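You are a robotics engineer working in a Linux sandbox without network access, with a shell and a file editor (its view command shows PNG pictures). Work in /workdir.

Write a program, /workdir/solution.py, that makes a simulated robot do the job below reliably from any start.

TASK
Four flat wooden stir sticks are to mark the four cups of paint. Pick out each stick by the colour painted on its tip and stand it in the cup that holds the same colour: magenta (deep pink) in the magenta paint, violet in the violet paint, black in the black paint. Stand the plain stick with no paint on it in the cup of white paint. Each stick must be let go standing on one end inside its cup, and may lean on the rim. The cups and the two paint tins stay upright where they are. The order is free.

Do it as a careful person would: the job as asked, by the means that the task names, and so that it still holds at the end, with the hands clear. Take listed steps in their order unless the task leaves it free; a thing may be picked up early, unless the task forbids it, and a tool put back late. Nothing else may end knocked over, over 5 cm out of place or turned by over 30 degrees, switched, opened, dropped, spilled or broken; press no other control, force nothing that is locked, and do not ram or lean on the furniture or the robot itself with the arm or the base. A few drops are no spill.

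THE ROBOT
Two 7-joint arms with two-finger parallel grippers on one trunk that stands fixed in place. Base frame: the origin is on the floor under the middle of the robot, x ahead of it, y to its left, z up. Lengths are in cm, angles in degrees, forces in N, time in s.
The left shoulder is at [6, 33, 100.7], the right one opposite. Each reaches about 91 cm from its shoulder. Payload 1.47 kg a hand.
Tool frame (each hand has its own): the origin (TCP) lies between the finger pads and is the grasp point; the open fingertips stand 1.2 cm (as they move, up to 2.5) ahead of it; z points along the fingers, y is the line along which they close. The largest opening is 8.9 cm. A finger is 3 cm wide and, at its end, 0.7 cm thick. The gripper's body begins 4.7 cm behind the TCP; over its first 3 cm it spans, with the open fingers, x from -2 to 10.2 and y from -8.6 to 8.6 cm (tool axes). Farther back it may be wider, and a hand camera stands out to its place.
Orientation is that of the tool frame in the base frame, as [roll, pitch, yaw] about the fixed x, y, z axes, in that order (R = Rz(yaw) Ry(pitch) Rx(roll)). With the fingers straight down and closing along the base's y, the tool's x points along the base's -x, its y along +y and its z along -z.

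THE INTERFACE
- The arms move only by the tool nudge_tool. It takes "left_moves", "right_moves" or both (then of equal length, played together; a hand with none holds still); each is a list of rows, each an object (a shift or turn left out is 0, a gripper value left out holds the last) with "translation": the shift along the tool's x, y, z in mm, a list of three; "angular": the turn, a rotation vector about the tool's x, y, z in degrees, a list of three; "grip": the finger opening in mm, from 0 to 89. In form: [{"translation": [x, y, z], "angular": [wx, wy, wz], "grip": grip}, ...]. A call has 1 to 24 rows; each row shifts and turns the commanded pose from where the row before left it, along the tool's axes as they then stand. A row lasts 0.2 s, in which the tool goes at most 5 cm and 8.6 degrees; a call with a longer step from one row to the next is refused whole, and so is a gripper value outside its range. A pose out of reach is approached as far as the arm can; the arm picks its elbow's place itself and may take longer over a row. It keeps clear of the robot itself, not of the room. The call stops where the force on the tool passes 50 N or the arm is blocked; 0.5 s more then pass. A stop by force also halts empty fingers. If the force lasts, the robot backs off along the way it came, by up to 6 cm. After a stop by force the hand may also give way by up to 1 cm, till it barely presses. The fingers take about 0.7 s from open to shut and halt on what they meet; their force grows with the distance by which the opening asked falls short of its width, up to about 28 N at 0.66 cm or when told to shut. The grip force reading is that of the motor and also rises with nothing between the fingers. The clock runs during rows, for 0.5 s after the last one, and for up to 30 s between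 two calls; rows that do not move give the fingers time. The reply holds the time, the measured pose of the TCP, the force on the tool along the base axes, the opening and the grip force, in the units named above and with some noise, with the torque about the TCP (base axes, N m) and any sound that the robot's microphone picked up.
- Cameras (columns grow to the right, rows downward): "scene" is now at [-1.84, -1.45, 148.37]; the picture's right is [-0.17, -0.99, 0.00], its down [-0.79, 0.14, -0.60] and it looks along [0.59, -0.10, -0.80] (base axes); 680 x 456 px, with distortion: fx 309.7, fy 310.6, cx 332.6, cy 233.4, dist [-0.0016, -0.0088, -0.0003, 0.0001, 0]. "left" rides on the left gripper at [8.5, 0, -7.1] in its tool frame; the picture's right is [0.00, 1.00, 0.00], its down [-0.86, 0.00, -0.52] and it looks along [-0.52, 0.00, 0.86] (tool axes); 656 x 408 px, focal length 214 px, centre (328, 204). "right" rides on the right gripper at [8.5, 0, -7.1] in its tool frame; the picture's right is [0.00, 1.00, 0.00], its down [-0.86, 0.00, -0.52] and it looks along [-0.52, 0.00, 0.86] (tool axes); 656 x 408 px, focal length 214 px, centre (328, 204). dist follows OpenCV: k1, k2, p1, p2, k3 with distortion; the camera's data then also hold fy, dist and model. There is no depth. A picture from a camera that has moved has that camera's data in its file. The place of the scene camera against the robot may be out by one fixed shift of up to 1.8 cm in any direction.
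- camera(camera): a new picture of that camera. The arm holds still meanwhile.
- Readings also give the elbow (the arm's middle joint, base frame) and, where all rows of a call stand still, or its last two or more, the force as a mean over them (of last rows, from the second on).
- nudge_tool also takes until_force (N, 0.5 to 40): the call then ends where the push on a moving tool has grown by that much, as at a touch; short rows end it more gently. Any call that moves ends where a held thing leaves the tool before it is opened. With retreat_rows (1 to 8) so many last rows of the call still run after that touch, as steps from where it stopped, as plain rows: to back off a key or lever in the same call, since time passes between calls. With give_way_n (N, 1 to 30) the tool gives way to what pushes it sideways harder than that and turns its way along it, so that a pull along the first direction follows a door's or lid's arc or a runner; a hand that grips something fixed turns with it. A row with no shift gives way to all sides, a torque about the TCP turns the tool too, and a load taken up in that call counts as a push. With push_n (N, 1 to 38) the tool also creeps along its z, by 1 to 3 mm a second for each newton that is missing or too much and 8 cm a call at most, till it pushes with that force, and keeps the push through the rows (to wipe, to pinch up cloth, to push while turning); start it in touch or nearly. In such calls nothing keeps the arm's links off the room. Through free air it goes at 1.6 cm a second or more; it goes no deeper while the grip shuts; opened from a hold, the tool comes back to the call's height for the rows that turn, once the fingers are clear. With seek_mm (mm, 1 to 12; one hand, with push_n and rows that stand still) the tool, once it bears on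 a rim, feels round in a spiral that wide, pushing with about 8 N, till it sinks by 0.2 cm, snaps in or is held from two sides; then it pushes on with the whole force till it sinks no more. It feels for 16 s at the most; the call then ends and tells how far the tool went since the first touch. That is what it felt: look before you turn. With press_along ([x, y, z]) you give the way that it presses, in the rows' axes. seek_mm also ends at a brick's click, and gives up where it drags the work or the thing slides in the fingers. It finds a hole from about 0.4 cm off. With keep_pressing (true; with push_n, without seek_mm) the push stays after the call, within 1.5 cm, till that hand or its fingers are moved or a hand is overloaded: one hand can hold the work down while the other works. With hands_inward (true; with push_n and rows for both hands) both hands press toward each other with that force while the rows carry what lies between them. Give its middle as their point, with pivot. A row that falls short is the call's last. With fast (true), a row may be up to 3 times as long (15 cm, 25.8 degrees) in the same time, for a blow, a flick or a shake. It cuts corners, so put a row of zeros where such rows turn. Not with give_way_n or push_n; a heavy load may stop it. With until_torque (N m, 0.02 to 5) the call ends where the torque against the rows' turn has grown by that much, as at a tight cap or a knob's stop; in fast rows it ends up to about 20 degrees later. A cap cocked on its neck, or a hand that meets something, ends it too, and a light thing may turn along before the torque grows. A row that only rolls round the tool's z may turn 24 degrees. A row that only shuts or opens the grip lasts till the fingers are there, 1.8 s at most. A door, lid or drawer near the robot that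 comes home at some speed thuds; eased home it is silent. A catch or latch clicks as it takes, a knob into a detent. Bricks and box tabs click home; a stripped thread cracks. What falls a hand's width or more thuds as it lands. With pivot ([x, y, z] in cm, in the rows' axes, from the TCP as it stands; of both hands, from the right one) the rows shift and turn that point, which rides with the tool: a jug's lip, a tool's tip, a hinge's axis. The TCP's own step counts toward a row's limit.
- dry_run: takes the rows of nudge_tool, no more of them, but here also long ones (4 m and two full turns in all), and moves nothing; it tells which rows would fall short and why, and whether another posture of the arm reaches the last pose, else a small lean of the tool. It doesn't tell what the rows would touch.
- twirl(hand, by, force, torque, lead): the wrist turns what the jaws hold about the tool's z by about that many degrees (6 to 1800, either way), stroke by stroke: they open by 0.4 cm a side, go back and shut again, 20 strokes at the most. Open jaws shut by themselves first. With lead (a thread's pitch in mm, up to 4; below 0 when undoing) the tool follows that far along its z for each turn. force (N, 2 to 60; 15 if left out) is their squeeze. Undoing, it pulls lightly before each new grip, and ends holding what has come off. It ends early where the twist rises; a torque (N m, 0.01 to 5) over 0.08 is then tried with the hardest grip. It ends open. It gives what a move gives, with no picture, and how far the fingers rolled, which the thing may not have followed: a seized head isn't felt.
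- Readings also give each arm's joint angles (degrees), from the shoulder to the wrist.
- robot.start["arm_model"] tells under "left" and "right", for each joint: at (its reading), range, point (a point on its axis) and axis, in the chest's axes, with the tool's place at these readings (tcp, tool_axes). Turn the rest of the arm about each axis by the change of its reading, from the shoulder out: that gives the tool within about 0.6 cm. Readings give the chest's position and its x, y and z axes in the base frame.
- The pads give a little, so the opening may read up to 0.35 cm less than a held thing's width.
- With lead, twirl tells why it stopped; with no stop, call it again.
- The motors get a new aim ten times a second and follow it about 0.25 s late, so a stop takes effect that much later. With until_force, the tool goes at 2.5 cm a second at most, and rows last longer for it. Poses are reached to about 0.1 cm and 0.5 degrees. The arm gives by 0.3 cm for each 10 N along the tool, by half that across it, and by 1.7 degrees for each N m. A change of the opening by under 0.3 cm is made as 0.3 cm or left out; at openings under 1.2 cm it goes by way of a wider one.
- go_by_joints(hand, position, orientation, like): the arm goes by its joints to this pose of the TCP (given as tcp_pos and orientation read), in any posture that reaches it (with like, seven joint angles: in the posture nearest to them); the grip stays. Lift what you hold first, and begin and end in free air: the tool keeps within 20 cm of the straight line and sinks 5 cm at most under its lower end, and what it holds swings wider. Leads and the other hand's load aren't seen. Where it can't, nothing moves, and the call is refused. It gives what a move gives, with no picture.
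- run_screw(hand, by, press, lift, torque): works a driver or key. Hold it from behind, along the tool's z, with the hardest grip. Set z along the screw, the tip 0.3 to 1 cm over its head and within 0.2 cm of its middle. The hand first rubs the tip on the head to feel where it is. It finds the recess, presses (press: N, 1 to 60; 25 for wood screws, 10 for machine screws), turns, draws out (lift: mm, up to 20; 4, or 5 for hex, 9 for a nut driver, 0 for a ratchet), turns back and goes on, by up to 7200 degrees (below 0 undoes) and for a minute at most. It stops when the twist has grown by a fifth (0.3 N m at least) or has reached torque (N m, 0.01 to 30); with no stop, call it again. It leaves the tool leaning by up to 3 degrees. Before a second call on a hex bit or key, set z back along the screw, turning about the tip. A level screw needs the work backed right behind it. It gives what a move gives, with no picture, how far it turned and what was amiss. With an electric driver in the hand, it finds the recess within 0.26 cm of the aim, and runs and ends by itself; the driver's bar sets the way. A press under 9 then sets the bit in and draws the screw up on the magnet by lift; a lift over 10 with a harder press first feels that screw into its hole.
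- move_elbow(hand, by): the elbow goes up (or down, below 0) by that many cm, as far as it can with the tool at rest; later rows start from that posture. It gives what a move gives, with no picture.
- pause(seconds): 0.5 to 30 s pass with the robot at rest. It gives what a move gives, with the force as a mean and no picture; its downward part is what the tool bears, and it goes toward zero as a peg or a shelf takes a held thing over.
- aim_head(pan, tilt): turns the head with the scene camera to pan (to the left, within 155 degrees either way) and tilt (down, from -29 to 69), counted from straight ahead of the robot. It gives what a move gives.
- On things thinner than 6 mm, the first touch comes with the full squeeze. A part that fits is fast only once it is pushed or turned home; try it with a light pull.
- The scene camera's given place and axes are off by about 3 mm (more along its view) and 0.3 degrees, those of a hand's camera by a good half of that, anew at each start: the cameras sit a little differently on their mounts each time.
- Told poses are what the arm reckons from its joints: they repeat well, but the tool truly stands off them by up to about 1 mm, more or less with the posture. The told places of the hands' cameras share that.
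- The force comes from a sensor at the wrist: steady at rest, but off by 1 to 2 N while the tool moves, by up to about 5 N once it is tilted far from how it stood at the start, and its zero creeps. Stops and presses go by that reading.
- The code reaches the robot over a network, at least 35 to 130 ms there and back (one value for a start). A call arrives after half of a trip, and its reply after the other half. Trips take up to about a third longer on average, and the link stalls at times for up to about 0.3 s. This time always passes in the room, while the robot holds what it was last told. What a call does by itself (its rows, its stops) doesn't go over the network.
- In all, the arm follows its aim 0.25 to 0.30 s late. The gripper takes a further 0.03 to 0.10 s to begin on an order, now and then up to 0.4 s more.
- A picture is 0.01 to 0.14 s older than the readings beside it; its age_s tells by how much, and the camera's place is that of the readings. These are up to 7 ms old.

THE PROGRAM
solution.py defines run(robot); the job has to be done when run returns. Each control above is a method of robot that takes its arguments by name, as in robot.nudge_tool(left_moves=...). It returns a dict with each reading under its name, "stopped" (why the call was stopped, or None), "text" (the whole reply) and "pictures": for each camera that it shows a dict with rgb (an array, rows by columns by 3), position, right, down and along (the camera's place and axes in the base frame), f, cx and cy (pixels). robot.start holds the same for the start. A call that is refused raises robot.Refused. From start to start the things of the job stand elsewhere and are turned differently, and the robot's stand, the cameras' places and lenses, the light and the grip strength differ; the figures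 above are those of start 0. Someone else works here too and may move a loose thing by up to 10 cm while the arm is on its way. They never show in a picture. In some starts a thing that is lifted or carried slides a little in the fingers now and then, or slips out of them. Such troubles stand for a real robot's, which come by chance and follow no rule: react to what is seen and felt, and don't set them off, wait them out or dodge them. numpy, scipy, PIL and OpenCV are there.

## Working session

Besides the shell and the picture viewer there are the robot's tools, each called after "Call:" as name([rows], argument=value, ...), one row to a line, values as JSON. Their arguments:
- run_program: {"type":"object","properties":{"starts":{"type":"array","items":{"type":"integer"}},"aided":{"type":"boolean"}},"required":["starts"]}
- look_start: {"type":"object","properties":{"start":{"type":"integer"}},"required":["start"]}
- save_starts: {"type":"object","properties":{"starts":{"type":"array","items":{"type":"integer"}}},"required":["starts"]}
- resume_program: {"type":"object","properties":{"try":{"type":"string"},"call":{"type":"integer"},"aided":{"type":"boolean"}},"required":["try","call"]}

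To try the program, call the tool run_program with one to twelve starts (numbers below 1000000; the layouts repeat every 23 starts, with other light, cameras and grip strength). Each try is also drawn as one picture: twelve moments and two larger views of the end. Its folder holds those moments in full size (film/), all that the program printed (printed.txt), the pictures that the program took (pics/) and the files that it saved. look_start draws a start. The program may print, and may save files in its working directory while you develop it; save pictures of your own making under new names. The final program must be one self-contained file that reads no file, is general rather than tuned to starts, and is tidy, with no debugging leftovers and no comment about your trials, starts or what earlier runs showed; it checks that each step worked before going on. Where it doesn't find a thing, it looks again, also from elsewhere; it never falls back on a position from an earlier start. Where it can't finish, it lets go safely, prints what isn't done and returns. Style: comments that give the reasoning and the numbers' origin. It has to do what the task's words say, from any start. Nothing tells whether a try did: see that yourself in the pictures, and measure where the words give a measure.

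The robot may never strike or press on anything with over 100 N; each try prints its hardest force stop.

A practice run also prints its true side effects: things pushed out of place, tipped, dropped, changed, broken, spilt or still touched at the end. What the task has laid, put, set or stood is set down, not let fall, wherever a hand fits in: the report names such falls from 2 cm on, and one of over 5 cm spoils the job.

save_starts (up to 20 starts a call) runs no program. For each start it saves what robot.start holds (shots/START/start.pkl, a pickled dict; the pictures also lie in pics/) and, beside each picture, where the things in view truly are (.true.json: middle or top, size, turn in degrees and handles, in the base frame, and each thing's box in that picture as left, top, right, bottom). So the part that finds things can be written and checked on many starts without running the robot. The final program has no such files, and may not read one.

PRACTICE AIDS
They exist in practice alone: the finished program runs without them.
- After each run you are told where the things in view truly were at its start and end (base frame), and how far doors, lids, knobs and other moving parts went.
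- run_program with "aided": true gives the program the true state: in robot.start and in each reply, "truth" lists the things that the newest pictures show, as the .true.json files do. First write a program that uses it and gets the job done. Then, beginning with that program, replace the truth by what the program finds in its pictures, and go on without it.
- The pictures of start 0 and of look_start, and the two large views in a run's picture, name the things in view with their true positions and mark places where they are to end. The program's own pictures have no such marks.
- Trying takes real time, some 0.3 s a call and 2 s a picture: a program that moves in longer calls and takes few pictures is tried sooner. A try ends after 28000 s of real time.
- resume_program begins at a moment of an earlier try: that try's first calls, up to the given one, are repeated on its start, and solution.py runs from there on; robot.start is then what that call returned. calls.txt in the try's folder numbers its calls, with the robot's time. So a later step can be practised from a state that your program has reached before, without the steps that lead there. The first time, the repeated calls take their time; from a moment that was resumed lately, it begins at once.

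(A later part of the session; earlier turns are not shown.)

```bash
cd /workdir; sed -n 760,1051p solution.py
```

```text
        if first:
            for arm in self.arms:
                arm.settle_at(self.lookout(arm))
        for _ in LOOKOUT_SHIFTS:
            self.views, shift = [], next(self.shifts)
            for arm in self.arms:
                for index in (1, 0):
                    arm.move(self.lookout(arm, index, shift))
                    self.views.append(arm.look())
            if first:
                self.table, self.tins, self.cups, self.sticks = table_height(self.views), [], {}, {}
            self.update_vessels()
            spare = self.update_sticks(first)
            if len(self.tins) == 2 and len(self.cups) == len(PAINTS) and not self.missing():
                if first:
                    self.decoys = spare
                return

    def update_vessels(self):
        tins = find_tins(self.views, self.table)
        if len(tins) >= len(self.tins):
            self.tins = tins
        # A cup that has stayed is the same cup, even if a stick now hides much of its paint.
        cups = find_cups(self.views, self.table)
        stayed = {paint: replace(old, foot=cup.foot) for cup in cups for paint, old in self.cups.items()
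                  if old.offset(cup.foot) < 1.5}
        others = [cup for cup in cups if all(old.offset(cup.foot) > 6 for old in stayed.values())]
        # So is the only cup that has gone, if another one stands within the 10 cm it may be moved.
        gone = [old for paint, old in self.cups.items() if paint not in stayed]
        if len(gone) == 1:
            others = [replace(gone[0], foot=cup.foot) for cup in others if gone[0].offset(cup.foot) < 12] + others
        self.cups = {**self.cups, **{cup.paint: cup for cup in reversed(others)}, **stayed}

    def update_sticks(self, first):
        """Confirm the known sticks and search for the rest.  Returns the finds left over."""
        for paint, old in list(self.sticks.items()):
            self.sticks[paint] = fit_stick(self.views, self.vessels, old, (0.4, 0.4, 0.4, 3, 3))
            if self.sticks[paint].score < LIKELY:
                del self.sticks[paint]
        finds = []
        if self.missing():
            finds = find_sticks(self.views, self.table, self.vessels, [*self.sticks.values(), *self.decoys])
        # A tip that is under paint or out of sight can't be read.  Such a stick is named by its
        # cup, or as the only one astray; its tip is read once it is in the hand.
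        for paint in self.missing():
            for index, stick in enumerate(finds):
                if stick.paint == paint or (paint in self.cups and stick.stands_in(self.cups[paint])):
                    self.sticks[paint] = replace(finds.pop(index), paint=paint)
                    break
        astray = self.missing()
        if not first and len(astray) == 1 and finds and finds[0].score > CLEAR:
            self.sticks[astray[0]] = replace(finds.pop(0), paint=astray[0])
        self.placed = {paint for paint in self.placed
                       if paint not in self.sticks or self.sticks[paint].stands_in(self.cups[paint])}
        return finds

    def measure_stick(self, paint, views):
        """Refit a stick before it is touched; the last view has to show it where it was."""
        stick = self.sticks[paint].levelled()
        stick = fit_stick(views, self.vessels, stick, (0.4, 0.4, 0.4, 2, 2 if stick.along[2] else 0))
        # The cameras' errors alone can put the views 0.5 cm apart.
        if fit_stick(views[-1:], self.vessels, stick, (0.2, 0.2, 0, 0, 0)).score < LIKELY:
            raise Trouble(f"the {paint} stick is not where it was")
        self.sticks[paint] = stick
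        return stick

    def measure_held(self, view):
        """Refit the stick in the hand, which may have slid or drooped, and read its tip from close by."""
        arm = self.arm
        stick = self.held.moved(arm.rotation, arm.tcp)
        pinch = (np.array([0, 0, FINGER_TIP]) - self.held.centre) @ self.held.along
        # One view tells depth poorly, so a large slide is believed only if it fits clearly better.
        near = fit_stick([view], [], stick, (0.5, 0.1, 0.15, 1, 3), pinch)
        far = fit_stick([view], [], stick, (1.5, 0.15, 0.5, 2, 12), pinch)
        fit = far if far.score > near.score + 0.05 else near
        if fit.score < LIKELY:
            raise Trouble("the stick in the hand can't be made out")
        paint = named([view], [], fit).paint or stick.paint
        self.held = replace(fit, paint=paint).moved(arm.rotation.T, -arm.tcp @ arm.rotation)
        if paint != stick.paint:
            self.sticks.pop(paint, None)
            self.placed.discard(paint)
            raise Trouble(f"the stick in the hand is the one for the {paint} paint")

    def measure_cup(self, paint, view):
        old = self.cups[paint]
        cups = find_cups([view], self.table, old.foot - 2, old.foot + 2, old.level + np.array([-0.5, 0, 0.5]), 0.1)
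        if not cups or cups[0].paint not in (paint, "white"):       # glare may whiten it
            raise Trouble(f"the cup of {paint} paint is not where it was")
        self.cups[paint] = replace(old, foot=cups[0].foot)

    def check_cup(self, paint):
        """The cup has to be where the stick was aimed, within the room left for the stick's foot."""
        aimed_at = self.cups[paint]
        self.measure_cup(paint, self.arm.look())
        if aimed_at.offset(self.cups[paint].foot) > 0.8:
            raise Trouble(f"the cup of {paint} paint has moved")

    # ------------------------------------------------------------ planning

    def setting_azimuth(self, arm, held):
        """Which way to lean the stick so that the hand has room and reach, or None."""
        cup, things = self.cups[held.paint], self.things_but(held.paint)
        options = []
        for azimuth in range(-160, 181, 20):
            pose = setting_pose(held, cup, azimuth)
            beyond = pose.shifted(STAND_OFF * heading(azimuth) + (CUP_HEIGHT + DOUBT) * UP)
            stick = np.vstack([held.moved(one.rotation, one.tcp).outline() for one in (pose, beyond)])
            room = min(clearance(pose, OPENINGS[0], self.table, things, (0, 4, 8)),
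                       clearance(beyond, STICK_WIDTH, self.table, things, (0, 4)),
                       *(thing.distance(stick).min() for thing in things if thing is not cup))
            if room > 0.3:
                # Facing ahead, the wrist is far from its stops and the sticks end side by side.
                options.append((abs(azimuth) / 60 - min(room, 2.5), azimuth, pose, beyond))
        for _, azimuth, pose, beyond in sorted(options, key=lambda option: option[0]):
            if arm.reaches(beyond.at_height(self.table + CARRY), beyond, pose):
                return azimuth
        return None

    def choose_grasp(self, paint):
        """The arm and grasp with room round the fingers that can also set the stick in its cup."""
        stick, things = self.sticks[paint].levelled(), self.things_but(paint)
        # Measured heights disagree by up to 0.7 cm: for planning, a flat stick lies right on its support.
        for height in (0, CUP_HEIGHT, TIN_HEIGHT):
            error = stick.centre[2] - STICK_THICKNESS / 2 - self.table - height
            if not stick.along[2] and abs(error) < 0.9:
                stick = replace(stick, centre=stick.centre - error * UP)
        options = []
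        for grasp in GRASPS:
            pose = grasp.pose(stick)
            # The last 0.9 cm are left to the sense of touch, as the fingers may end on the support.
            room = clearance(pose, grasp.opening, self.table, things, (0.9, 2, 4, 7, 11, 16))
            if room > 0.4:
                for arm in self.arms:
                    stretch = np.linalg.norm([stick.centre, self.cups[paint].foot] - arm.shoulder, axis=1).max()
                    options.append((grasp.cost(stick) - min(room, 0.8) + stretch / 4, arm, grasp, pose))
        for _, arm, grasp, pose in sorted(options, key=lambda option: option[0]):
            if (arm.reaches(pose.at_height(self.table + CARRY), pose)
                    and self.setting_azimuth(arm, grasp.held(stick)) is not None):
                return arm, grasp
        raise Trouble(f"no grasp on the {paint} stick has room and reach")

    # ------------------------------------------------------------ handling

    def pick(self, paint):
        arm, grasp = self.choose_grasp(paint)
        self.arm = arm
        arm.grip(grasp.opening)
        arm.move(grasp.pose(self.sticks[paint].levelled()).at_height(self.table + CARRY))
        above = arm.look()
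        stick = self.measure_stick(paint, [*self.views, above])
        arm.feel_way(grasp.pose(stick).shifted(3 * UP))
        stick = self.measure_stick(paint, [above, arm.look()])

        pose = grasp.pose(stick)
        arm.feel_way(pose.shifted(1.0 * UP))
        if grasp.deep:
            arm.move(pose, 0.2, touch=3.0)          # a touch on the tin's edge is deep enough too
        else:
            arm.move(pose.shifted(-0.8 * UP), 0.05, touch=3.0)
        arm.grip(0)
        if not arm.has_stick():
            arm.grip(grasp.opening)
            raise Trouble(f"the fingers missed the {paint} stick")
        self.held, self.source = grasp.held(self.sticks.pop(paint)), arm.pose
        arm.move(self.source.shifted(3 * UP), 1.0)
        arm.move(self.source.at_height(self.table + CARRY), 2.5)

    def stand(self, paint):
        arm = self.arm
        azimuth = self.setting_azimuth(arm, self.held) if paint in self.cups else None
        if azimuth is None:
            self.put_back()
            raise Trouble(f"the {arm.hand} hand can't get at the cup of {paint} paint")

        def aim(lift, beyond=0.0):
            return setting_pose(self.held, self.cups[paint], azimuth).shifted(lift * UP + beyond * heading(azimuth))

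        def measure():
            view = arm.look()
            if not arm.has_stick():
                raise Trouble(f"the {paint} stick has slipped out")
            self.measure_held(view)
            self.measure_cup(paint, view)

        arm.move(aim(0, STAND_OFF).at_height(self.table + CARRY), 2.5)
        measure()
        arm.feel_way(aim(CUP_HEIGHT + DOUBT, STAND_OFF))
        measure()
        arm.feel_way(aim(CUP_HEIGHT + DOUBT))
        self.check_cup(paint)
        arm.feel_way(aim(DOUBT))
        arm.set_down(aim(-DOUBT))
        self.check_cup(paint)

        # Let go, and back off along the stick, which sinks away from the hand onto the rim.
        arm.grip(OPENINGS[0])
        self.held = None
        lean = np.radians(SET_LEAN)
        away = arm.pose.shifted(6 * np.cos(lean) * UP + (2 - 6 * np.sin(lean)) * heading(azimuth))
        arm.move(away, 1.5)
        arm.move(away.shifted(STAND_OFF * heading(azimuth)).at_height(self.table + CARRY))
        self.placed.add(paint)
        # It takes a second view to tell a standing stick from one that lies across the rim.
        above = arm.look()
        arm.move(arm.pose.shifted(12 * heading(90 * arm.side)))
        stick = stick_in_cup([above, arm.look()], self.vessels, self.cups[paint])
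        if stick.score < LIKELY or not stick.stands_in(self.cups[paint]):
            raise Trouble(f"the {paint} stick isn't seen to stand in its cup")
        self.sticks[paint] = replace(stick, paint=paint)

    def put_back(self):
        """Lay the held stick down where it was picked up."""
        if not self.held:
            return
        arm = self.arm
        arm.move(self.source.at_height(self.table + CARRY), 2.5)
        arm.move(self.source, 0.4, touch=3.0)
        arm.grip(OPENINGS[0])
        self.held = None

    def withdraw(self):
        """Take the working hand straight up, out of the things, and then aside."""
        arm = self.arm
        if arm is None:
            return
        try:
            arm.move(arm.pose.at_height(max(self.table + CARRY, arm.tcp[2])), 2.0)
            arm.move(self.lookout(arm))
        except Trouble as trouble:
            print(f"While withdrawing: {trouble}.")
        arm.settle_at(self.lookout(arm))
        if not arm.has_stick():
            self.held = None
        if not self.held:
            arm.grip(FULLY_OPEN)
            self.arm = None

    def next_paint(self, tries):
        """The stick in the hand, else the one farthest from its cup, so that none passes a marked cup.

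        One that gave trouble has a second try at once, before a neighbour can hem it in.  After
        that it waits for the others, which may be what is in its way.
        """
        if self.held:
            return self.held.paint
        ready = [paint for paint in self.sticks
                 if paint in self.cups and paint not in self.placed and tries[paint] < TRIES]
        return min(ready, default=None, key=lambda paint: (
            tries[paint] // 2, -tries[paint], -self.cups[paint].offset(self.sticks[paint].centre)))

    def work(self):
        """Stick after stick.  After any trouble, and at the end, the whole table is looked over."""
        tries, in_doubt = dict.fromkeys(PAINTS, 0), True
        for _ in range((TRIES + 1) * len(PAINTS)):
            try:
                self.withdraw()
                if in_doubt or not self.next_paint(tries):
                    self.survey()
                paint = self.next_paint(tries)
                if paint is None:
                    return
                tries[paint] += 1
                if tries[paint] > TRIES:
                    self.put_back()
                    raise Trouble(f"the {paint} stick was laid back")
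                if not self.held:
                    self.pick(paint)
                self.stand(paint)
                in_doubt = False
            except (Trouble, self.robot.Refused) as trouble:
                print(f"Looking again: {trouble}.")
                in_doubt = True

    def finish(self):
        """Leave nothing in the hand, and the hand clear."""
        for step in (self.put_back, self.withdraw):
            try:
                step()
            except (Trouble, self.robot.Refused) as trouble:
                print(f"While finishing: {trouble}.")


def run(robot):
    job = Job(robot)
    job.work()
    job.finish()
    undone = [paint for paint in PAINTS if paint not in job.placed or paint not in job.sticks]
    if undone:
        print(f"Not done: no stick was seen to stand in the {' or the '.join(undone)} paint.")
    else:
        print("All four sticks stand in their cups.")
```

```bash
cd /workdir; sed -n 90,260p runs/017_start15/calls.txt | awk '{printf "%s:%s:%s  ", $1,$2,$4} END{print ""}'; ls runs/017_start15/pics | tr '\n' ' '; ls runs/017_start15/film; cat dev/mk.sh
```

```text
90:154.6:nudge_tool  91:156.0:nudge_tool  92:156.1:camera  93:157.5:nudge_tool  94:157.6:camera  95:158.5:nudge_tool  96:160.7:nudge_tool  97:161.8:go_by_joints  98:163.0:nudge_tool  99:163.6:dry_run  100:163.8:dry_run  101:165.8:nudge_tool  102:167.6:nudge_tool  103:167.7:camera  104:174.2:nudge_tool  105:174.2:camera  106:175.9:nudge_tool  107:177.8:nudge_tool  108:178.8:nudge_tool  109:180.1:nudge_tool  110:182.3:nudge_tool  111:184.5:nudge_tool  112:186.3:go_by_joints  113:187.7:nudge_tool  114:189.3:nudge_tool  115:189.4:camera  116:191.6:nudge_tool  117:191.7:camera  118:194.3:nudge_tool  119:194.4:camera  120:196.7:nudge_tool  121:196.7:camera  122:204.7:dry_run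  123:205.0:dry_run  124:206.2:nudge_tool  125:207.7:nudge_tool  126:207.7:camera  127:214.3:nudge_tool  128:214.3:camera  129:216.0:nudge_tool  130:217.8:nudge_tool  131:219.0:nudge_tool  132:220.2:nudge_tool  133:222.8:nudge_tool  134:223.0:dry_run  135:225.8:nudge_tool  136:225.9:camera  137:229.3:nudge_tool  138:229.3:camera  139:232.5:nudge_tool  140:232.6:camera  141:236.9:nudge_tool  142:242.3:nudge_tool  143:244.8:nudge_tool  144:245.6:nudge_tool  145:248.2:nudge_tool  146:248.3:camera  147:249.3:nudge_tool  148:250.7:nudge_tool  149:252.3:nudge_tool  150:252.4:camera  151:253.8:nudge_tool  152:253.9:camera  153:254.8:nudge_tool  154:256.6:nudge_tool  155:257.6:go_by_joints  156:259.2:nudge_tool  157:259.6:dry_run  158:259.9:dry_run  159:261.1:nudge_tool  160:262.5:nudge_tool  161:262.6:camera  162:269.1:nudge_tool  163:269.1:camera  164:270.7:nudge_tool  165:272.5:nudge_tool  166:273.5:nudge_tool  167:274.7:nudge_tool  168:276.5:nudge_tool  169:276.7:dry_run  170:279.3:nudge_tool  171:279.3:camera  172:282.7:nudge_tool  173:282.7:camera  174:285.9:nudge_tool  175:285.9:camera  176:289.4:nudge_tool  177:294.8:nudge_tool  178:297.0:nudge_tool  179:297.8:nudge_tool  180:300.5:nudge_tool  181:300.5:camera  182:301.6:nudge_tool  183:303.0:nudge_tool  184:304.4:nudge_tool  185:304.5:camera  186:305.9:nudge_tool  187:306.0:camera  188:306.9:nudge_tool  189:308.6:nudge_tool  190:309.4:go_by_joints  191:310.6:nudge_tool  192:311.1:dry_run  193:311.3:dry_run  194:312.7:nudge_tool  195:314.1:nudge_tool  196:314.2:camera  197:320.8:nudge_tool  198:320.8:camera  199:322.4:nudge_tool  200:324.2:nudge_tool  201:325.2:nudge_tool  202:326.5:nudge_tool  203:327.8:nudge_tool  204:329.0:nudge_tool  205:330.6:nudge_tool  206:336.4:go_by_joints  207:337.8:nudge_tool  208:340.8:nudge_tool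  209:340.9:camera  210:343.7:nudge_tool  211:343.8:camera  212:346.3:nudge_tool  213:346.4:camera  214:348.9:nudge_tool  215:348.9:camera  216:357.7:dry_run  217:357.9:dry_run  218:359.1:nudge_tool  219:361.1:nudge_tool  220:361.2:camera  221:367.7:nudge_tool  222:367.8:camera  223:369.4:nudge_tool  224:371.2:nudge_tool  225:372.4:nudge_tool  226:373.6:nudge_tool  227:375.4:nudge_tool  228:375.7:dry_run  229:375.7:dry_run  230:375.8:dry_run  231:375.9:dry_run  232:375.9:dry_run  233:376.0:dry_run  234:376.1:dry_run  235:376.1:dry_run  236:381.4:nudge_tool  237:381.4:camera  238:384.9:nudge_tool  239:385.0:camera  240:388.3:nudge_tool  241:388.4:camera  242:391.9:nudge_tool  243:397.3:nudge_tool  244:400.2:nudge_tool  245:401.0:nudge_tool  246:403.5:nudge_tool  247:403.6:camera  248:404.6:nudge_tool  249:406.1:nudge_tool  250:407.5:nudge_tool  251:407.5:camera  252:409.0:nudge_tool  253:409.0:camera  254:410.0:nudge_tool  255:414.8:nudge_tool  256:420.4:go_by_joints  257:421.6:nudge_tool  258:424.0:nudge_tool  259:424.1:camera  260:426.1:nudge_tool  
000_left.json 000_left.png 000_right.json 000_right.png 000_scene.json 000_scene.png 005_left.json 005_left.png 007_left.json 007_left.png 010_right.json 010_right.png 012_right.json 012_right.png 018_right.json 018_right.png 021_right.json 021_right.png 045_right.json 045_right.png 047_right.json 047_right.png 050_right.json 050_right.png 058_right.json 058_right.png 067_left.json 067_left.png 070_left.json 070_left.png 072_right.json 072_right.png 074_right.json 074_right.png 081_right.json 081_right.png 084_right.json 084_right.png 093_right.json 093_right.png 096_right.json 096_right.png 098_right.json 098_right.png 105_right.json 105_right.png 110_right.json 110_right.png 112_right.json 112_right.png 122_left.json 122_left.png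 125_left.json 125_left.png 136_left.json 136_left.png 138_left.json 138_left.png 141_right.json 141_right.png 143_right.json 143_right.png 149_left.json 149_left.png 151_left.json 151_left.png 160_left.json 160_left.png 163_left.json 163_left.png 165_left.json 165_left.png 172_left.json 172_left.png 176_left.json 176_left.png 178_left.json 178_left.png 188_left.json 188_left.png 190_left.json 190_left.png 199_left.json 199_left.png 201_left.json 201_left.png 204_left.json 204_left.png 210_left.json 210_left.png 215_left.json 215_left.png 217_left.json 217_left.png 226_right.json 226_right.png 229_right.json 229_right.png 241_left.json 241_left.png 243_left.json 243_left.png 245_right.json 245_right.png 247_right.json 247_right.png 253_right.json 253_right.png 255_right.json 255_right.png 271_right.json 271_right.png 273_right.json 273_right.png 275_right.json 275_right.png 282_right.json 282_right.png 286_right.json 286_right.png 288_right.json 288_right.png 294_left.json 294_left.png 297_left.json 297_left.png 299_right.json 299_right.png 301_right.json 301_right.png 00_0s.png
01_27s.png
02_57s.png
03_82s.png
04_112s.png
05_146s.png
06_174s.png
07_216s.png
08_257s.png
09_302s.png
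10_381s.png
11_432s.png
#!/bin/bash
# usage: mk.sh [extra dev files]   (no args "final" -> clean)
cd /workdir
if [ "$1" = final ]; then cat src/*.py > solution.py; else cat src/*.py dev/tail.py "$@" > solution.py; fi
python -m py_compile solution.py && wc -l solution.py
```

```bash
cd /workdir; cp solution.py dev/final_017.py; md5sum solution.py runs/017_start15/solution.py
cat > solution.py <<'EOF'
def run(robot):
    s = robot.start
    print(s["text"])
    for k in ("right_tcp_pos", "right_orientation", "right_joint angles", "right_elbow", "right_contact_force", "stopped"):
        print(k, s.get(k))
    m = s.get("arm_model")
    if m:
        print(m["right"]["range"])
EOF
```

```text
78eb5bd837f40ef330b5d608d338dd82  solution.py
78eb5bd837f40ef330b5d608d338dd82  runs/017_start15/solution.py
```

Call:
resume_program(try="017_start15", call=52, aided=true)

```text
start 15: the program ran to its end; ended at 77 s after 0 calls; force stops 0; side effects: none; picture: runs/018_start15/film.png
truly, at the start (base frame, cm): magenta-tipped stir stick middle [49.2, 41.5, 87.9], turned 0.0 degrees; cup of magenta paint middle [44.5, 25.0, 79.6], turned -90.0 degrees; violet-tipped stir stick middle [47.2, -30.5, 87.9], turned 0.0 degrees; cup of violet paint middle [45.0, -1.1, 79.6], turned -90.0 degrees; black-tipped stir stick middle [49.5, 37.5, 87.9], turned 0.0 degrees; cup of black paint middle [45.8, 10.4, 79.6], turned 164.0 degrees; spare stir stick middle [47.5, -34.5, 87.9], turned 0.0 degrees; cup of white paint middle [47.5, -18.7, 79.6], turned 77.0 degrees; wood stain tin middle [47.5, -32.0, 81.9], turned -90.0 degrees; primer tin middle [49.5, 40.0, 81.9], turned -90.0 degrees
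truly, at the end (base frame, cm): magenta-tipped stir stick middle [49.2, 41.5, 87.9], turned 0.0 degrees; cup of magenta paint middle [44.5, 25.0, 79.6], turned -90.0 degrees; violet-tipped stir stick middle [46.9, -2.6, 82.4], turned 140.0 degrees; cup of violet paint middle [45.0, -1.1, 79.6], turned -90.0 degrees; black-tipped stir stick middle [49.5, 37.5, 87.9], turned 0.0 degrees; cup of black paint middle [45.8, 10.4, 79.6], turned 164.0 degrees; spare stir stick middle [47.5, -34.5, 87.9], turned 0.0 degrees; cup of white paint middle [47.5, -18.7, 79.6], turned 77.0 degrees; primer tin middle [49.5, 40.0, 81.9], turned -90.0 degrees; wood stain tin middle [47.5, -32.0, 81.9], turned -90.0 degrees; new canvas middle [76.5, -22.0, 78.0], turned -87.0 degrees
t: 77.0
left_tcp_pos: [46.93, 31.98, 111.85]
left_orientation: [179.7, -22.1, 0.2]
left_contact_force: [0.3, -0.3, -0.2]
left_torque: [0.04, 0.03, 0.03]
left_width: 8.9
left_grasp_force: 0.1
left_joint angles: [8.3, -30.7, -5.1, 127.9, -4.2, 60.7, 4.9]
left_elbow: [-4.31, 34.99, 128.59]
right_tcp_pos: [46.74, -2.55, 103.39]
right_orientation: [180.0, 3.7, 140.1]
right_contact_force: [0.3, 0.1, -0.4]
right_torque: [-0.02, 0.05, 0.0]
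right_width: 3.26
right_grasp_force: 0.1
right_joint angles: [42.5, 46.2, -12.9, 39.0, -174.2, -94.4, 74.0]
right_elbow: [25.01, -17.2, 117.3]
right hand out of reach, approached as far as the arm can: row 4 (row 4: joint 5, 6 at its end (1 is at the shoulder); short by 2.4 cm and 0.0 degrees)
right joints allow a turn about the tool's z of: [100.0, -250.0]
chest position: [0.01, 0.02, 100.69]
chest axes: [[1.0, 0.0, 0.0], [0.0, 1.0, 0.0], [0.0, 0.0, 1.0]]
head pan, tilt: [6.8, 54.0]
right_tcp_pos [46.74, -2.55, 103.39]
right_orientation [180.0, 3.7, 140.1]
right_joint angles [42.5, 46.2, -12.9, 39.0, -174.2, -94.4, 74.0]
right_elbow [25.01, -17.2, 117.3]
right_contact_force [0.3, 0.1, -0.4]
stopped None
[[-175.0, 175.0], [-116.0, 118.0], [-175.0, 175.0], [-3.0, 181.0], [-175.0, 175.0], [-95.0, 178.0], [-175.0, 175.0]]
```

```bash
cd /workdir; cp dev/final_017.py solution.py; md5sum solution.py
```

```text
78eb5bd837f40ef330b5d608d338dd82  solution.py
```

Call:
run_program(starts=[92,93,94,95,96,97,98,99,100,101,102,103])

```text
start 92: the program ran to its end; ended at 340 s after 218 calls; force stops 0; side effects: stick on the floor; picture: runs/019_start92/film.png
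truly, at the start (base frame, cm): magenta-tipped stir stick middle [55.0, 31.5, 87.9], turned 0.0 degrees; cup of magenta paint middle [53.3, 17.3, 79.6], turned 77.0 degrees; violet-tipped stir stick middle [53.0, -40.5, 87.9], turned 0.0 degrees; cup of violet paint middle [53.0, -11.7, 79.6], turned -134.0 degrees; black-tipped stir stick middle [55.3, 27.5, 87.9], turned 0.0 degrees; cup of black paint middle [53.0, 3.7, 79.6], turned 136.0 degrees; spare stir stick middle [53.3, -44.5, 87.9], turned 0.0 degrees; cup of white paint middle [53.2, -29.1, 79.6], turned 58.0 degrees; primer tin middle [55.3, 30.0, 81.9], turned -90.0 degrees; wood stain tin middle [53.3, -42.0, 81.9], turned -90.0 degrees
truly, at the end (base frame, cm): 
Looking again: stopped in row 7 (right hand): the held thing left the tool; the commanded pose is now the measured one.
Looking again: stopped in row 6 (left hand): the held thing left the tool; the commanded pose is now the measured one.
Looking again: stopped in row 4 (left hand): the held thing left the tool; the commanded pose is now the measured one.
Not done: no stick was seen to stand in the magenta paint.

start 93: the program ran to its end; ended at 237 s after 158 calls; force stops 0; side effects: none; picture: runs/019_start93/film.png
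truly, at the start (base frame, cm): magenta-tipped stir stick middle [56.7, 35.0, 87.9], turned 0.0 degrees; cup of magenta paint middle [46.5, 16.9, 79.6], turned -41.0 degrees; violet-tipped stir stick middle [54.7, -37.0, 87.9], turned 0.0 degrees; cup of violet paint middle [45.8, -13.2, 79.6], turned 55.0 degrees; black-tipped stir stick middle [57.0, 31.0, 87.9], turned 0.0 degrees; cup of black paint middle [48.8, 2.0, 79.6], turned 167.0 degrees; spare stir stick middle [55.0, -41.0, 87.9], turned 0.0 degrees; cup of white paint middle [53.9, -25.6, 79.6], turned -148.0 degrees; primer tin middle [57.0, 33.5, 81.9], turned -90.0 degrees; wood stain tin middle [55.0, -38.5, 81.9], turned -90.0 degrees
truly, at the end (base frame, cm): magenta-tipped stir stick middle [44.2, 17.0, 82.4], turned -2.0 degrees; cup of magenta paint middle [46.6, 16.9, 79.6], turned -41.0 degrees; violet-tipped stir stick middle [43.4, -13.2, 82.4], turned 0.0 degrees; cup of violet paint middle [45.8, -13.2, 79.6], turned 55.0 degrees; black-tipped stir stick middle [46.4, 2.1, 82.4], turned 0.0 degrees; cup of black paint middle [48.8, 2.0, 79.6], turned 167.0 degrees; spare stir stick middle [51.4, -25.7, 82.5], turned 0.0 degrees; cup of white paint middle [53.9, -25.6, 79.6], turned -148.0 degrees; wood stain tin middle [55.0, -38.5, 81.9], turned -90.0 degrees; primer tin middle [57.0, 33.5, 81.9], turned -90.0 degrees; spirit level middle [68.5, -51.0, 78.6], turned -90.0 degrees; sponge middle [81.0, -41.0, 77.6]; flat brush middle [79.0, -58.0, 76.8], turned -90.0 degrees; medium pump middle [85.1, -76.0, 93.9], slid to -0.0 (shut 0.0, open 1.3)
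truly, parts that move: paint tray turns from 0 (shut) to 360 (open) degrees: 0 at the start, 0 to 0 on the way, 0 at the end; medium pump slides from 0 (shut) to 13 (open) mm: -0 at the start, -0 to -0 on the way, -0 at the end
All four sticks stand in their cups.

start 94: the program ran to its end; ended at 251 s after 158 calls; force stops 0; side effects: none; picture: runs/019_start94/film.png
truly, at the start (base frame, cm): magenta-tipped stir stick middle [51.6, 41.5, 87.9], turned 0.0 degrees; cup of magenta paint middle [49.4, 27.6, 79.6], turned 109.0 degrees; violet-tipped stir stick middle [49.6, -30.5, 87.9], turned 0.0 degrees; cup of violet paint middle [49.6, -7.3, 79.6], turned 29.0 degrees; black-tipped stir stick middle [51.9, 37.5, 87.9], turned 0.0 degrees; cup of black paint middle [46.4, 6.4, 79.6], turned -12.0 degrees; spare stir stick middle [49.9, -34.5, 87.9], turned 0.0 degrees; cup of white paint middle [44.5, -18.6, 79.6], turned -36.0 degrees; primer tin middle [51.9, 40.0, 81.9], turned -90.0 degrees; wood stain tin middle [49.9, -32.0, 81.9], turned -90.0 degrees
truly, at the end (base frame, cm): magenta-tipped stir stick middle [47.0, 27.7, 82.4], turned -3.0 degrees; cup of magenta paint middle [49.4, 27.6, 79.6], turned 109.0 degrees; violet-tipped stir stick middle [47.2, -7.4, 82.4], turned -2.0 degrees; cup of violet paint middle [49.6, -7.3, 79.6], turned 29.0 degrees; black-tipped stir stick middle [44.0, 6.3, 82.4], turned -2.0 degrees; cup of black paint middle [46.4, 6.4, 79.6], turned -12.0 degrees; spare stir stick middle [42.0, -18.6, 82.4], turned -1.0 degrees; cup of white paint middle [44.5, -18.6, 79.6], turned -36.0 degrees; primer tin middle [51.9, 40.0, 81.9], turned -90.0 degrees; wood stain tin middle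 [49.9, -32.0, 81.9], turned -90.0 degrees; spirit level middle [68.5, -51.0, 78.6], turned -90.0 degrees; sponge middle [81.0, -41.0, 77.6]; flat brush middle [79.0, -58.0, 76.8], turned -90.0 degrees; medium pump middle [85.1, -76.0, 93.9], slid to -0.0 (shut 0.0, open 1.3)
truly, parts that move: medium pump slides from 0 (shut) to 13 (open) mm: -0 at the start, -0 to -0 on the way, -0 at the end
All four sticks stand in their cups.

start 95: the program ran to its end; ended at 239 s after 158 calls; force stops 0; side effects: none; picture: runs/019_start95/film.png
truly, at the start (base frame, cm): magenta-tipped stir stick middle [66.3, 36.5, 87.9], turned 0.0 degrees; cup of magenta paint middle [57.4, 12.0, 79.6], turned 173.0 degrees; violet-tipped stir stick middle [64.3, -35.5, 87.9], turned 0.0 degrees; cup of violet paint middle [53.2, -8.6, 79.6], turned -52.0 degrees; black-tipped stir stick middle [66.6, 32.5, 87.9], turned 0.0 degrees; cup of black paint middle [55.4, 2.9, 79.6], turned -90.0 degrees; spare stir stick middle [64.6, -39.5, 87.9], turned 0.0 degrees; cup of white paint middle [59.7, -25.9, 79.6], turned 78.0 degrees
truly, at the end (base frame, cm): magenta-tipped stir stick middle [55.0, 11.9, 82.4], turned 0.0 degrees; cup of magenta paint middle [57.4, 12.0, 79.6], turned 173.0 degrees; violet-tipped stir stick middle [50.8, -8.8, 82.4], turned 2.0 degrees; cup of violet paint middle [53.2, -8.6, 79.6], turned -52.0 degrees; black-tipped stir stick middle [52.9, 2.9, 82.4], turned -1.0 degrees; cup of black paint middle [55.4, 2.9, 79.6], turned -90.0 degrees; spare stir stick middle [57.2, -26.0, 82.5], turned 2.0 degrees; cup of white paint middle [59.7, -25.9, 79.6], turned 78.0 degrees; wood stain tin middle [64.6, -37.0,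 81.9], turned -90.0 degrees; primer tin middle [66.6, 35.0, 81.9], turned -90.0 degrees; spirit level middle [73.5, -56.0, 78.6], turned -90.0 degrees; sponge middle [86.0, -46.0, 77.6]
truly, parts that move: paint tray turns from 0 (shut) to 360 (open) degrees: 0 at the start, 0 to 0 on the way, 0 at the end; dial turns from 0 (shut) to 355 (open) degrees: 0 at the start, 0 to 0 on the way, 0 at the end
All four sticks stand in their cups.

start 96: the program ran to its end; ended at 296 s after 182 calls; force stops 0; side effects: none; picture: runs/019_start96/film.png
truly, at the start (base frame, cm): magenta-tipped stir stick middle [56.7, 24.7, 87.9], turned 0.0 degrees; cup of magenta paint middle [46.0, 7.0, 79.6], turned 112.0 degrees; violet-tipped stir stick middle [54.7, -47.3, 87.9], turned 0.0 degrees; cup of violet paint middle [45.2, -17.3, 79.6], turned -15.0 degrees; black-tipped stir stick middle [57.0, 20.7, 87.9], turned 0.0 degrees; cup of black paint middle [50.0, -6.1, 79.6], turned -171.0 degrees; spare stir stick middle [55.0, -51.3, 87.9], turned 0.0 degrees; cup of white paint middle [48.2, -30.4, 79.6], turned 23.0 degrees; wood stain tin middle [55.0, -48.8, 81.9], turned -90.0 degrees; primer tin middle [57.0, 23.2, 81.9], turned -90.0 degrees; spirit level middle [68.5, -56.0, 78.6], turned -90.0 degrees; new canvas middle [76.5, -27.0, 78.0], turned -87.0 degrees
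truly, at the end (base frame, cm): magenta-tipped stir stick middle [43.6, 7.0, 82.4], turned 1.0 degrees; cup of magenta paint middle [46.0, 7.0, 79.6], turned 112.0 degrees; violet-tipped stir stick middle [42.8, -17.3, 82.4], turned -1.0 degrees; cup of violet paint middle [45.2, -17.3, 79.6], turned -15.0 degrees; black-tipped stir stick middle [47.5, -5.9, 82.4], turned 2.0 degrees; cup of black paint middle [50.0, -6.1, 79.6], turned -171.0 degrees; spare stir stick middle [45.7, -30.3, 82.5], turned 1.0 degrees; cup of white paint middle [48.2, -30.4, 79.6], turned 23.0 degrees; wood stain tin middle [55.0, -48.8, 81.9], turned -90.0 degrees; primer tin middle [57.0, 23.2, 81.9], turned -90.0 degrees
Looking again: stopped in row 5 (right hand): the held thing left the tool; the commanded pose is now the measured one.
All four sticks stand in their cups.

start 97: the program ran to its end; ended at 290 s after 179 calls; force stops 0; side effects: none; picture: runs/019_start97/film.png
truly, at the start (base frame, cm): magenta-tipped stir stick middle [51.7, 17.7, 87.9], turned 0.0 degrees; cup of magenta paint middle [47.0, 1.2, 79.6], turned -90.0 degrees; violet-tipped stir stick middle [49.7, -54.3, 87.9], turned 0.0 degrees; cup of violet paint middle [43.4, -23.9, 79.6], turned -95.0 degrees; black-tipped stir stick middle [52.0, 13.7, 87.9], turned 0.0 degrees; cup of black paint middle [41.4, -8.3, 79.6], turned 6.0 degrees; spare stir stick middle [50.0, -58.3, 87.9], turned 0.0 degrees; cup of white paint middle [44.2, -39.6, 79.6], turned -25.0 degrees; primer tin middle [52.0, 16.2, 81.9], turned -90.0 degrees; wood stain tin middle [50.0, -55.8, 81.9], turned -90.0 degrees
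truly, at the end (base frame, cm): magenta-tipped stir stick middle [44.6, 1.2, 82.4], turned -1.0 degrees; cup of magenta paint middle [47.0, 1.2, 79.6], turned -90.0 degrees; violet-tipped stir stick middle [41.0, -23.9, 82.4], turned 1.0 degrees; cup of violet paint middle [43.5, -23.9, 79.6], turned -95.0 degrees; black-tipped stir stick middle [39.1, -8.3, 82.4], turned -3.0 degrees; cup of black paint middle [41.5, -8.3, 79.6], turned 6.0 degrees; spare stir stick middle [41.7, -39.7, 82.5], turned 1.0 degrees; cup of white paint middle [44.2, -39.6, 79.6], turned -25.0 degrees; wood stain tin middle [50.0, -55.8, 81.9], turned -90.0 degrees; primer tin middle [52.0, 16.2, 81.9], turned -90.0 degrees; new canvas middle [71.5, -32.0, 78.0], turned -87.0 degrees
truly, parts that move: paint tray turns from 0 (shut) to 360 (open) degrees: 0 at the start, 0 to 0 on the way, 0 at the end; dial turns from 0 (shut) to 355 (open) degrees: 0 at the start, 0 to 0 on the way, 0 at the end; paint scale tare button slides from 0 (shut) to 2 (open) mm: -0 at the start, -0 to -0 on the way, -0 at the end
Looking again: stopped in row 3 (left hand): the held thing left the tool; the commanded pose is now the measured one.
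While withdrawing: stopped in row 1 (left hand): the held thing left the tool; the commanded pose is now the measured one.
All four sticks stand in their cups.

start 98: the program ran to its end; ended at 255 s after 163 calls; force stops 0; side effects: none; picture: runs/019_start98/film.png
truly, at the start (base frame, cm): magenta-tipped stir stick middle [56.7, 25.1, 87.9], turned 0.0 degrees; cup of magenta paint middle [52.4, 6.0, 79.6], turned 11.0 degrees; violet-tipped stir stick middle [54.7, -46.9, 87.9], turned 0.0 degrees; cup of violet paint middle [50.4, -18.1, 79.6], turned -158.0 degrees; black-tipped stir stick middle [57.0, 21.1, 87.9], turned 0.0 degrees; cup of black paint middle [48.2, -8.0, 79.6], turned 3.0 degrees; spare stir stick middle [55.0, -50.9, 87.9], turned 0.0 degrees; cup of white paint middle [51.1, -28.9, 79.6], turned -97.0 degrees; wood stain tin middle [55.0, -48.4, 81.9], turned -90.0 degrees; primer tin middle [57.0, 23.6, 81.9], turned -90.0 degrees
truly, at the end (base frame, cm): magenta-tipped stir stick middle [50.0, 5.9, 82.4], turned 1.0 degrees; cup of magenta paint middle [52.4, 6.0, 79.6], turned 11.0 degrees; violet-tipped stir stick middle [48.0, -18.0, 82.4], turned 2.0 degrees; cup of violet paint middle [50.4, -18.1, 79.6], turned -158.0 degrees; black-tipped stir stick middle [45.8, -8.2, 82.4], turned 1.0 degrees; cup of black paint middle [48.2, -8.0, 79.6], turned 3.0 degrees; spare stir stick middle [48.4, -29.0, 82.8], turned 2.0 degrees; cup of white paint middle [51.1, -28.9, 79.6], turned -97.0 degrees; primer tin middle [57.0, 23.6, 81.9], turned -90.0 degrees; wood stain tin middle [55.0, -48.4, 81.9], turned -90.0 degrees; spirit level middle [68.5, -56.0, 78.6], turned -90.0 degrees; sponge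 middle [81.0, -46.0, 77.6]; new canvas middle [76.5, -27.0, 78.0], turned -87.0 degrees; flat brush middle [79.0, -63.0, 76.8], turned -90.0 degrees
All four sticks stand in their cups.

start 99: the program ran to its end; ended at 253 s after 164 calls; force stops 0; side effects: none; picture: runs/019_start99/film.png
truly, at the start (base frame, cm): magenta-tipped stir stick middle [51.7, 23.4, 87.9], turned 0.0 degrees; cup of magenta paint middle [41.0, 8.5, 79.6], turned -64.0 degrees; violet-tipped stir stick middle [49.7, -48.6, 87.9], turned 0.0 degrees; cup of violet paint middle [46.3, -25.3, 79.6], turned -177.0 degrees; black-tipped stir stick middle [52.0, 19.4, 87.9], turned 0.0 degrees; cup of black paint middle [44.5, -5.2, 79.6], turned 66.0 degrees; spare stir stick middle [50.0, -52.6, 87.9], turned 0.0 degrees; cup of white paint middle [49.9, -35.7, 79.6], turned -98.0 degrees; wood stain tin middle [50.0, -50.1, 81.9], turned -90.0 degrees; primer tin middle [52.0, 21.9, 81.9], turned -90.0 degrees; new canvas middle [71.5, -32.0, 78.0], turned -87.0 degrees; spirit level middle [63.5, -61.0, 78.6], turned -90.0 degrees
truly, at the end (base frame, cm): magenta-tipped stir stick middle [40.4, 10.9, 82.4], turned -80.0 degrees; cup of magenta paint middle [41.0, 8.5, 79.6], turned -64.0 degrees; violet-tipped stir stick middle [43.9, -25.1, 82.4], turned 1.0 degrees; cup of violet paint middle [46.3, -25.3, 79.6], turned -177.0 degrees; black-tipped stir stick middle [42.0, -5.3, 82.4], turned -1.0 degrees; cup of black paint middle [44.5, -5.2, 79.6], turned 66.0 degrees; spare stir stick middle [47.4, -35.7, 82.5], turned 2.0 degrees; cup of white paint middle [49.9, -35.7, 79.6], turned -98.0 degrees; primer tin middle [52.0, 21.9, 81.9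], turned -90.0 degrees; wood stain tin middle [50.0, -50.1, 81.9], turned -90.0 degrees; spirit level middle [63.5, -61.0, 78.6], turned -90.0 degrees; new canvas middle [71.5, -32.0, 78.0], turned -87.0 degrees; sponge middle [76.0, -51.0, 77.6]; paint tray middle [87.5, 25.0, 81.1], turned to 0.0 degrees (shut 0.0, open 360.0); flat brush middle [74.0, -68.0, 76.8], turned -90.0 degrees; dial middle [88.0, -48.0, 80.8], turned to 0.0 degrees (shut 0.0, open 355.0)
truly, parts that move: paint tray turns from 0 (shut) to 360 (open) degrees: 0 at the start, 0 to 0 on the way, 0 at the end; dial turns from 0 (shut) to 355 (open) degrees: 0 at the start, 0 to 0 on the way, 0 at the end
All four sticks stand in their cups.

start 100: the program ran to its end; ended at 267 s after 158 calls; force stops 0; side effects: none; picture: runs/019_start100/film.png
truly, at the start (base frame, cm): magenta-tipped stir stick middle [56.7, 26.9, 87.9], turned 0.0 degrees; cup of magenta paint middle [44.2, 13.8, 79.6], turned -136.0 degrees; violet-tipped stir stick middle [54.7, -45.1, 87.9], turned 0.0 degrees; cup of violet paint middle [45.9, -17.1, 79.6], turned 109.0 degrees; black-tipped stir stick middle [57.0, 22.9, 87.9], turned 0.0 degrees; cup of black paint middle [46.6, 0.4, 79.6], turned 143.0 degrees; spare stir stick middle [55.0, -49.1, 87.9], turned 0.0 degrees; cup of white paint middle [46.3, -34.8, 79.6], turned 101.0 degrees; primer tin middle [57.0, 25.4, 81.9], turned -90.0 degrees; wood stain tin middle [55.0, -46.6, 81.9], turned -90.0 degrees
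truly, at the end (base frame, cm): magenta-tipped stir stick middle [41.7, 14.0, 82.4], turned 0.0 degrees; cup of magenta paint middle [44.1, 13.9, 79.6], turned -136.0 degrees; violet-tipped stir stick middle [43.5, -16.9, 82.4], turned -2.0 degrees; cup of violet paint middle [45.9, -17.1, 79.6], turned 109.0 degrees; black-tipped stir stick middle [44.1, 0.4, 82.4], turned 1.0 degrees; cup of black paint middle [46.6, 0.4, 79.6], turned 143.0 degrees; spare stir stick middle [43.8, -34.8, 82.5], turned 1.0 degrees; cup of white paint middle [46.3, -34.8, 79.6], turned 101.0 degrees; primer tin middle [57.0, 25.4, 81.9], turned -90.0 degrees; wood stain tin middle [55.0, -46.6, 81.9], turned -90.0 degrees; spirit level middle [68.5, -51.0, 78.6], turned -90.0 degrees; sponge middle [81.0, -41.0, 77.6]; flat brush middle [79.0, -58.0, 76.8], turned -90.0 degrees; medium pump middle [85.1, -76.0, 93.9], slid to -0.0 (shut 0.0, open 1.3)
truly, parts that move: medium pump slides from 0 (shut) to 13 (open) mm: -0 at the start, -0 to -0 on the way, -0 at the end
All four sticks stand in their cups.

start 101: the program ran to its end; ended at 253 s after 158 calls; force stops 0; side effects: none; picture: runs/019_start101/film.png
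truly, at the start (base frame, cm): magenta-tipped stir stick middle [61.7, 22.6, 87.9], turned 0.0 degrees; cup of magenta paint middle [54.6, 6.0, 79.6], turned 4.0 degrees; violet-tipped stir stick middle [59.7, -49.4, 87.9], turned 0.0 degrees; cup of violet paint middle [49.2, -21.0, 79.6], turned -34.0 degrees; black-tipped stir stick middle [62.0, 18.6, 87.9], turned 0.0 degrees; cup of black paint middle [56.7, -5.2, 79.6], turned -162.0 degrees; spare stir stick middle [60.0, -53.4, 87.9], turned 0.0 degrees; cup of white paint middle [49.8, -39.5, 79.6], turned 77.0 degrees; primer tin middle [62.0, 21.1, 81.9], turned -90.0 degrees; wood stain tin middle [60.0, -50.9, 81.9], turned -90.0 degrees
truly, at the end (base frame, cm): magenta-tipped stir stick middle [52.2, 6.0, 82.4], turned -2.0 degrees; cup of magenta paint middle [54.6, 6.0, 79.6], turned 4.0 degrees; violet-tipped stir stick middle [46.8, -21.1, 82.4], turned 1.0 degrees; cup of violet paint middle [49.3, -21.0, 79.6], turned -33.0 degrees; black-tipped stir stick middle [55.4, -7.3, 82.4], turned 61.0 degrees; cup of black paint middle [56.7, -5.2, 79.6], turned -162.0 degrees; spare stir stick middle [47.3, -39.3, 82.4], turned -2.0 degrees; cup of white paint middle [49.8, -39.5, 79.6], turned 77.0 degrees; wood stain tin middle [60.0, -50.9, 81.9], turned -90.0 degrees; primer tin middle [62.0, 21.1, 81.9], turned -90.0 degrees; spirit level middle [73.5, -61.0, 78.6], turned -90.0 degrees; new canvas middle [81.5, -32.0, 78.0], turned -87.0 degrees; sponge middle [86.0, -51.0, 77.6]
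truly, parts that move: paint tray turns from 0 (shut) to 360 (open) degrees: 0 at the start, 0 to 0 on the way, 0 at the end
All four sticks stand in their cups.

start 102: the program ran to its end; ended at 248 s after 158 calls; force stops 0; side effects: none; picture: runs/019_start102/film.png
truly, at the start (base frame, cm): magenta-tipped stir stick middle [61.7, 26.4, 87.9], turned 0.0 degrees; cup of magenta paint middle [58.9, 7.2, 79.6], turned 16.0 degrees; violet-tipped stir stick middle [59.7, -45.6, 87.9], turned 0.0 degrees; cup of violet paint middle [57.4, -15.3, 79.6], turned -97.0 degrees; black-tipped stir stick middle [62.0, 22.4, 87.9], turned 0.0 degrees; cup of black paint middle [51.7, -6.3, 79.6], turned -179.0 degrees; spare stir stick middle [60.0, -49.6, 87.9], turned 0.0 degrees; cup of white paint middle [48.4, -28.3, 79.6], turned -80.0 degrees; wood stain tin middle [60.0, -47.1, 81.9], turned -90.0 degrees
truly, at the end (base frame, cm): magenta-tipped stir stick middle [56.5, 7.1, 82.4], turned -2.0 degrees; cup of magenta paint middle [58.9, 7.2, 79.6], turned 16.0 degrees; violet-tipped stir stick middle [55.0, -15.1, 82.4], turned -1.0 degrees; cup of violet paint middle [57.4, -15.3, 79.6], turned -97.0 degrees; black-tipped stir stick middle [49.4, -7.1, 82.4], turned 18.0 degrees; cup of black paint middle [51.7, -6.3, 79.6], turned -179.0 degrees; spare stir stick middle [45.9, -28.2, 82.4], turned -2.0 degrees; cup of white paint middle [48.4, -28.3, 79.6], turned -80.0 degrees; wood stain tin middle [60.0, -47.1, 81.9], turned -90.0 degrees; primer tin middle [62.0, 24.9, 81.9], turned -90.0 degrees; spirit level middle [73.5, -56.0, 78.6], turned -90.0 degrees; sponge middle [86.0, -46.0, 77.6]
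truly, parts that move: paint tray turns from 0 (shut) to 360 (open) degrees: 0 at the start, 0 to 0 on the way, 0 at the end
All four sticks stand in their cups.

start 103: the program ran to its end; ended at 285 s after 182 calls; force stops 0; side effects: none; picture: runs/019_start103/film.png
truly, at the start (base frame, cm): magenta-tipped stir stick middle [56.7, 26.1, 87.9], turned 0.0 degrees; cup of magenta paint middle [46.2, 8.8, 79.6], turned 41.0 degrees; violet-tipped stir stick middle [54.7, -45.9, 87.9], turned 0.0 degrees; cup of violet paint middle [55.2, -13.8, 79.6], turned 177.0 degrees; black-tipped stir stick middle [57.0, 22.1, 87.9], turned 0.0 degrees; cup of black paint middle [50.1, -3.3, 79.6], turned 43.0 degrees; spare stir stick middle [55.0, -49.9, 87.9], turned 0.0 degrees; cup of white paint middle [46.9, -28.4, 79.6], turned 100.0 degrees; primer tin middle [57.0, 24.6, 81.9], turned -90.0 degrees; wood stain tin middle [55.0, -47.4, 81.9], turned -90.0 degrees
truly, at the end (base frame, cm): magenta-tipped stir stick middle [43.8, 8.8, 82.4], turned -1.0 degrees; cup of magenta paint middle [46.2, 8.8, 79.6], turned 41.0 degrees; violet-tipped stir stick middle [52.8, -13.8, 82.4], turned -1.0 degrees; cup of violet paint middle [55.2, -13.8, 79.6], turned 177.0 degrees; black-tipped stir stick middle [47.6, -3.5, 82.4], turned 1.0 degrees; cup of black paint middle [50.1, -3.3, 79.6], turned 43.0 degrees; spare stir stick middle [44.4, -28.3, 82.5], turned -2.0 degrees; cup of white paint middle [46.9, -28.4, 79.6], turned 100.0 degrees; wood stain tin middle [55.0, -47.4, 81.9], turned -90.0 degrees; primer tin middle [57.0, 24.6, 81.9], turned -90.0 degrees
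Looking again: stopped in row 5 (left hand): the held thing left the tool; the commanded pose is now the measured one.
All four sticks stand in their cups.
```

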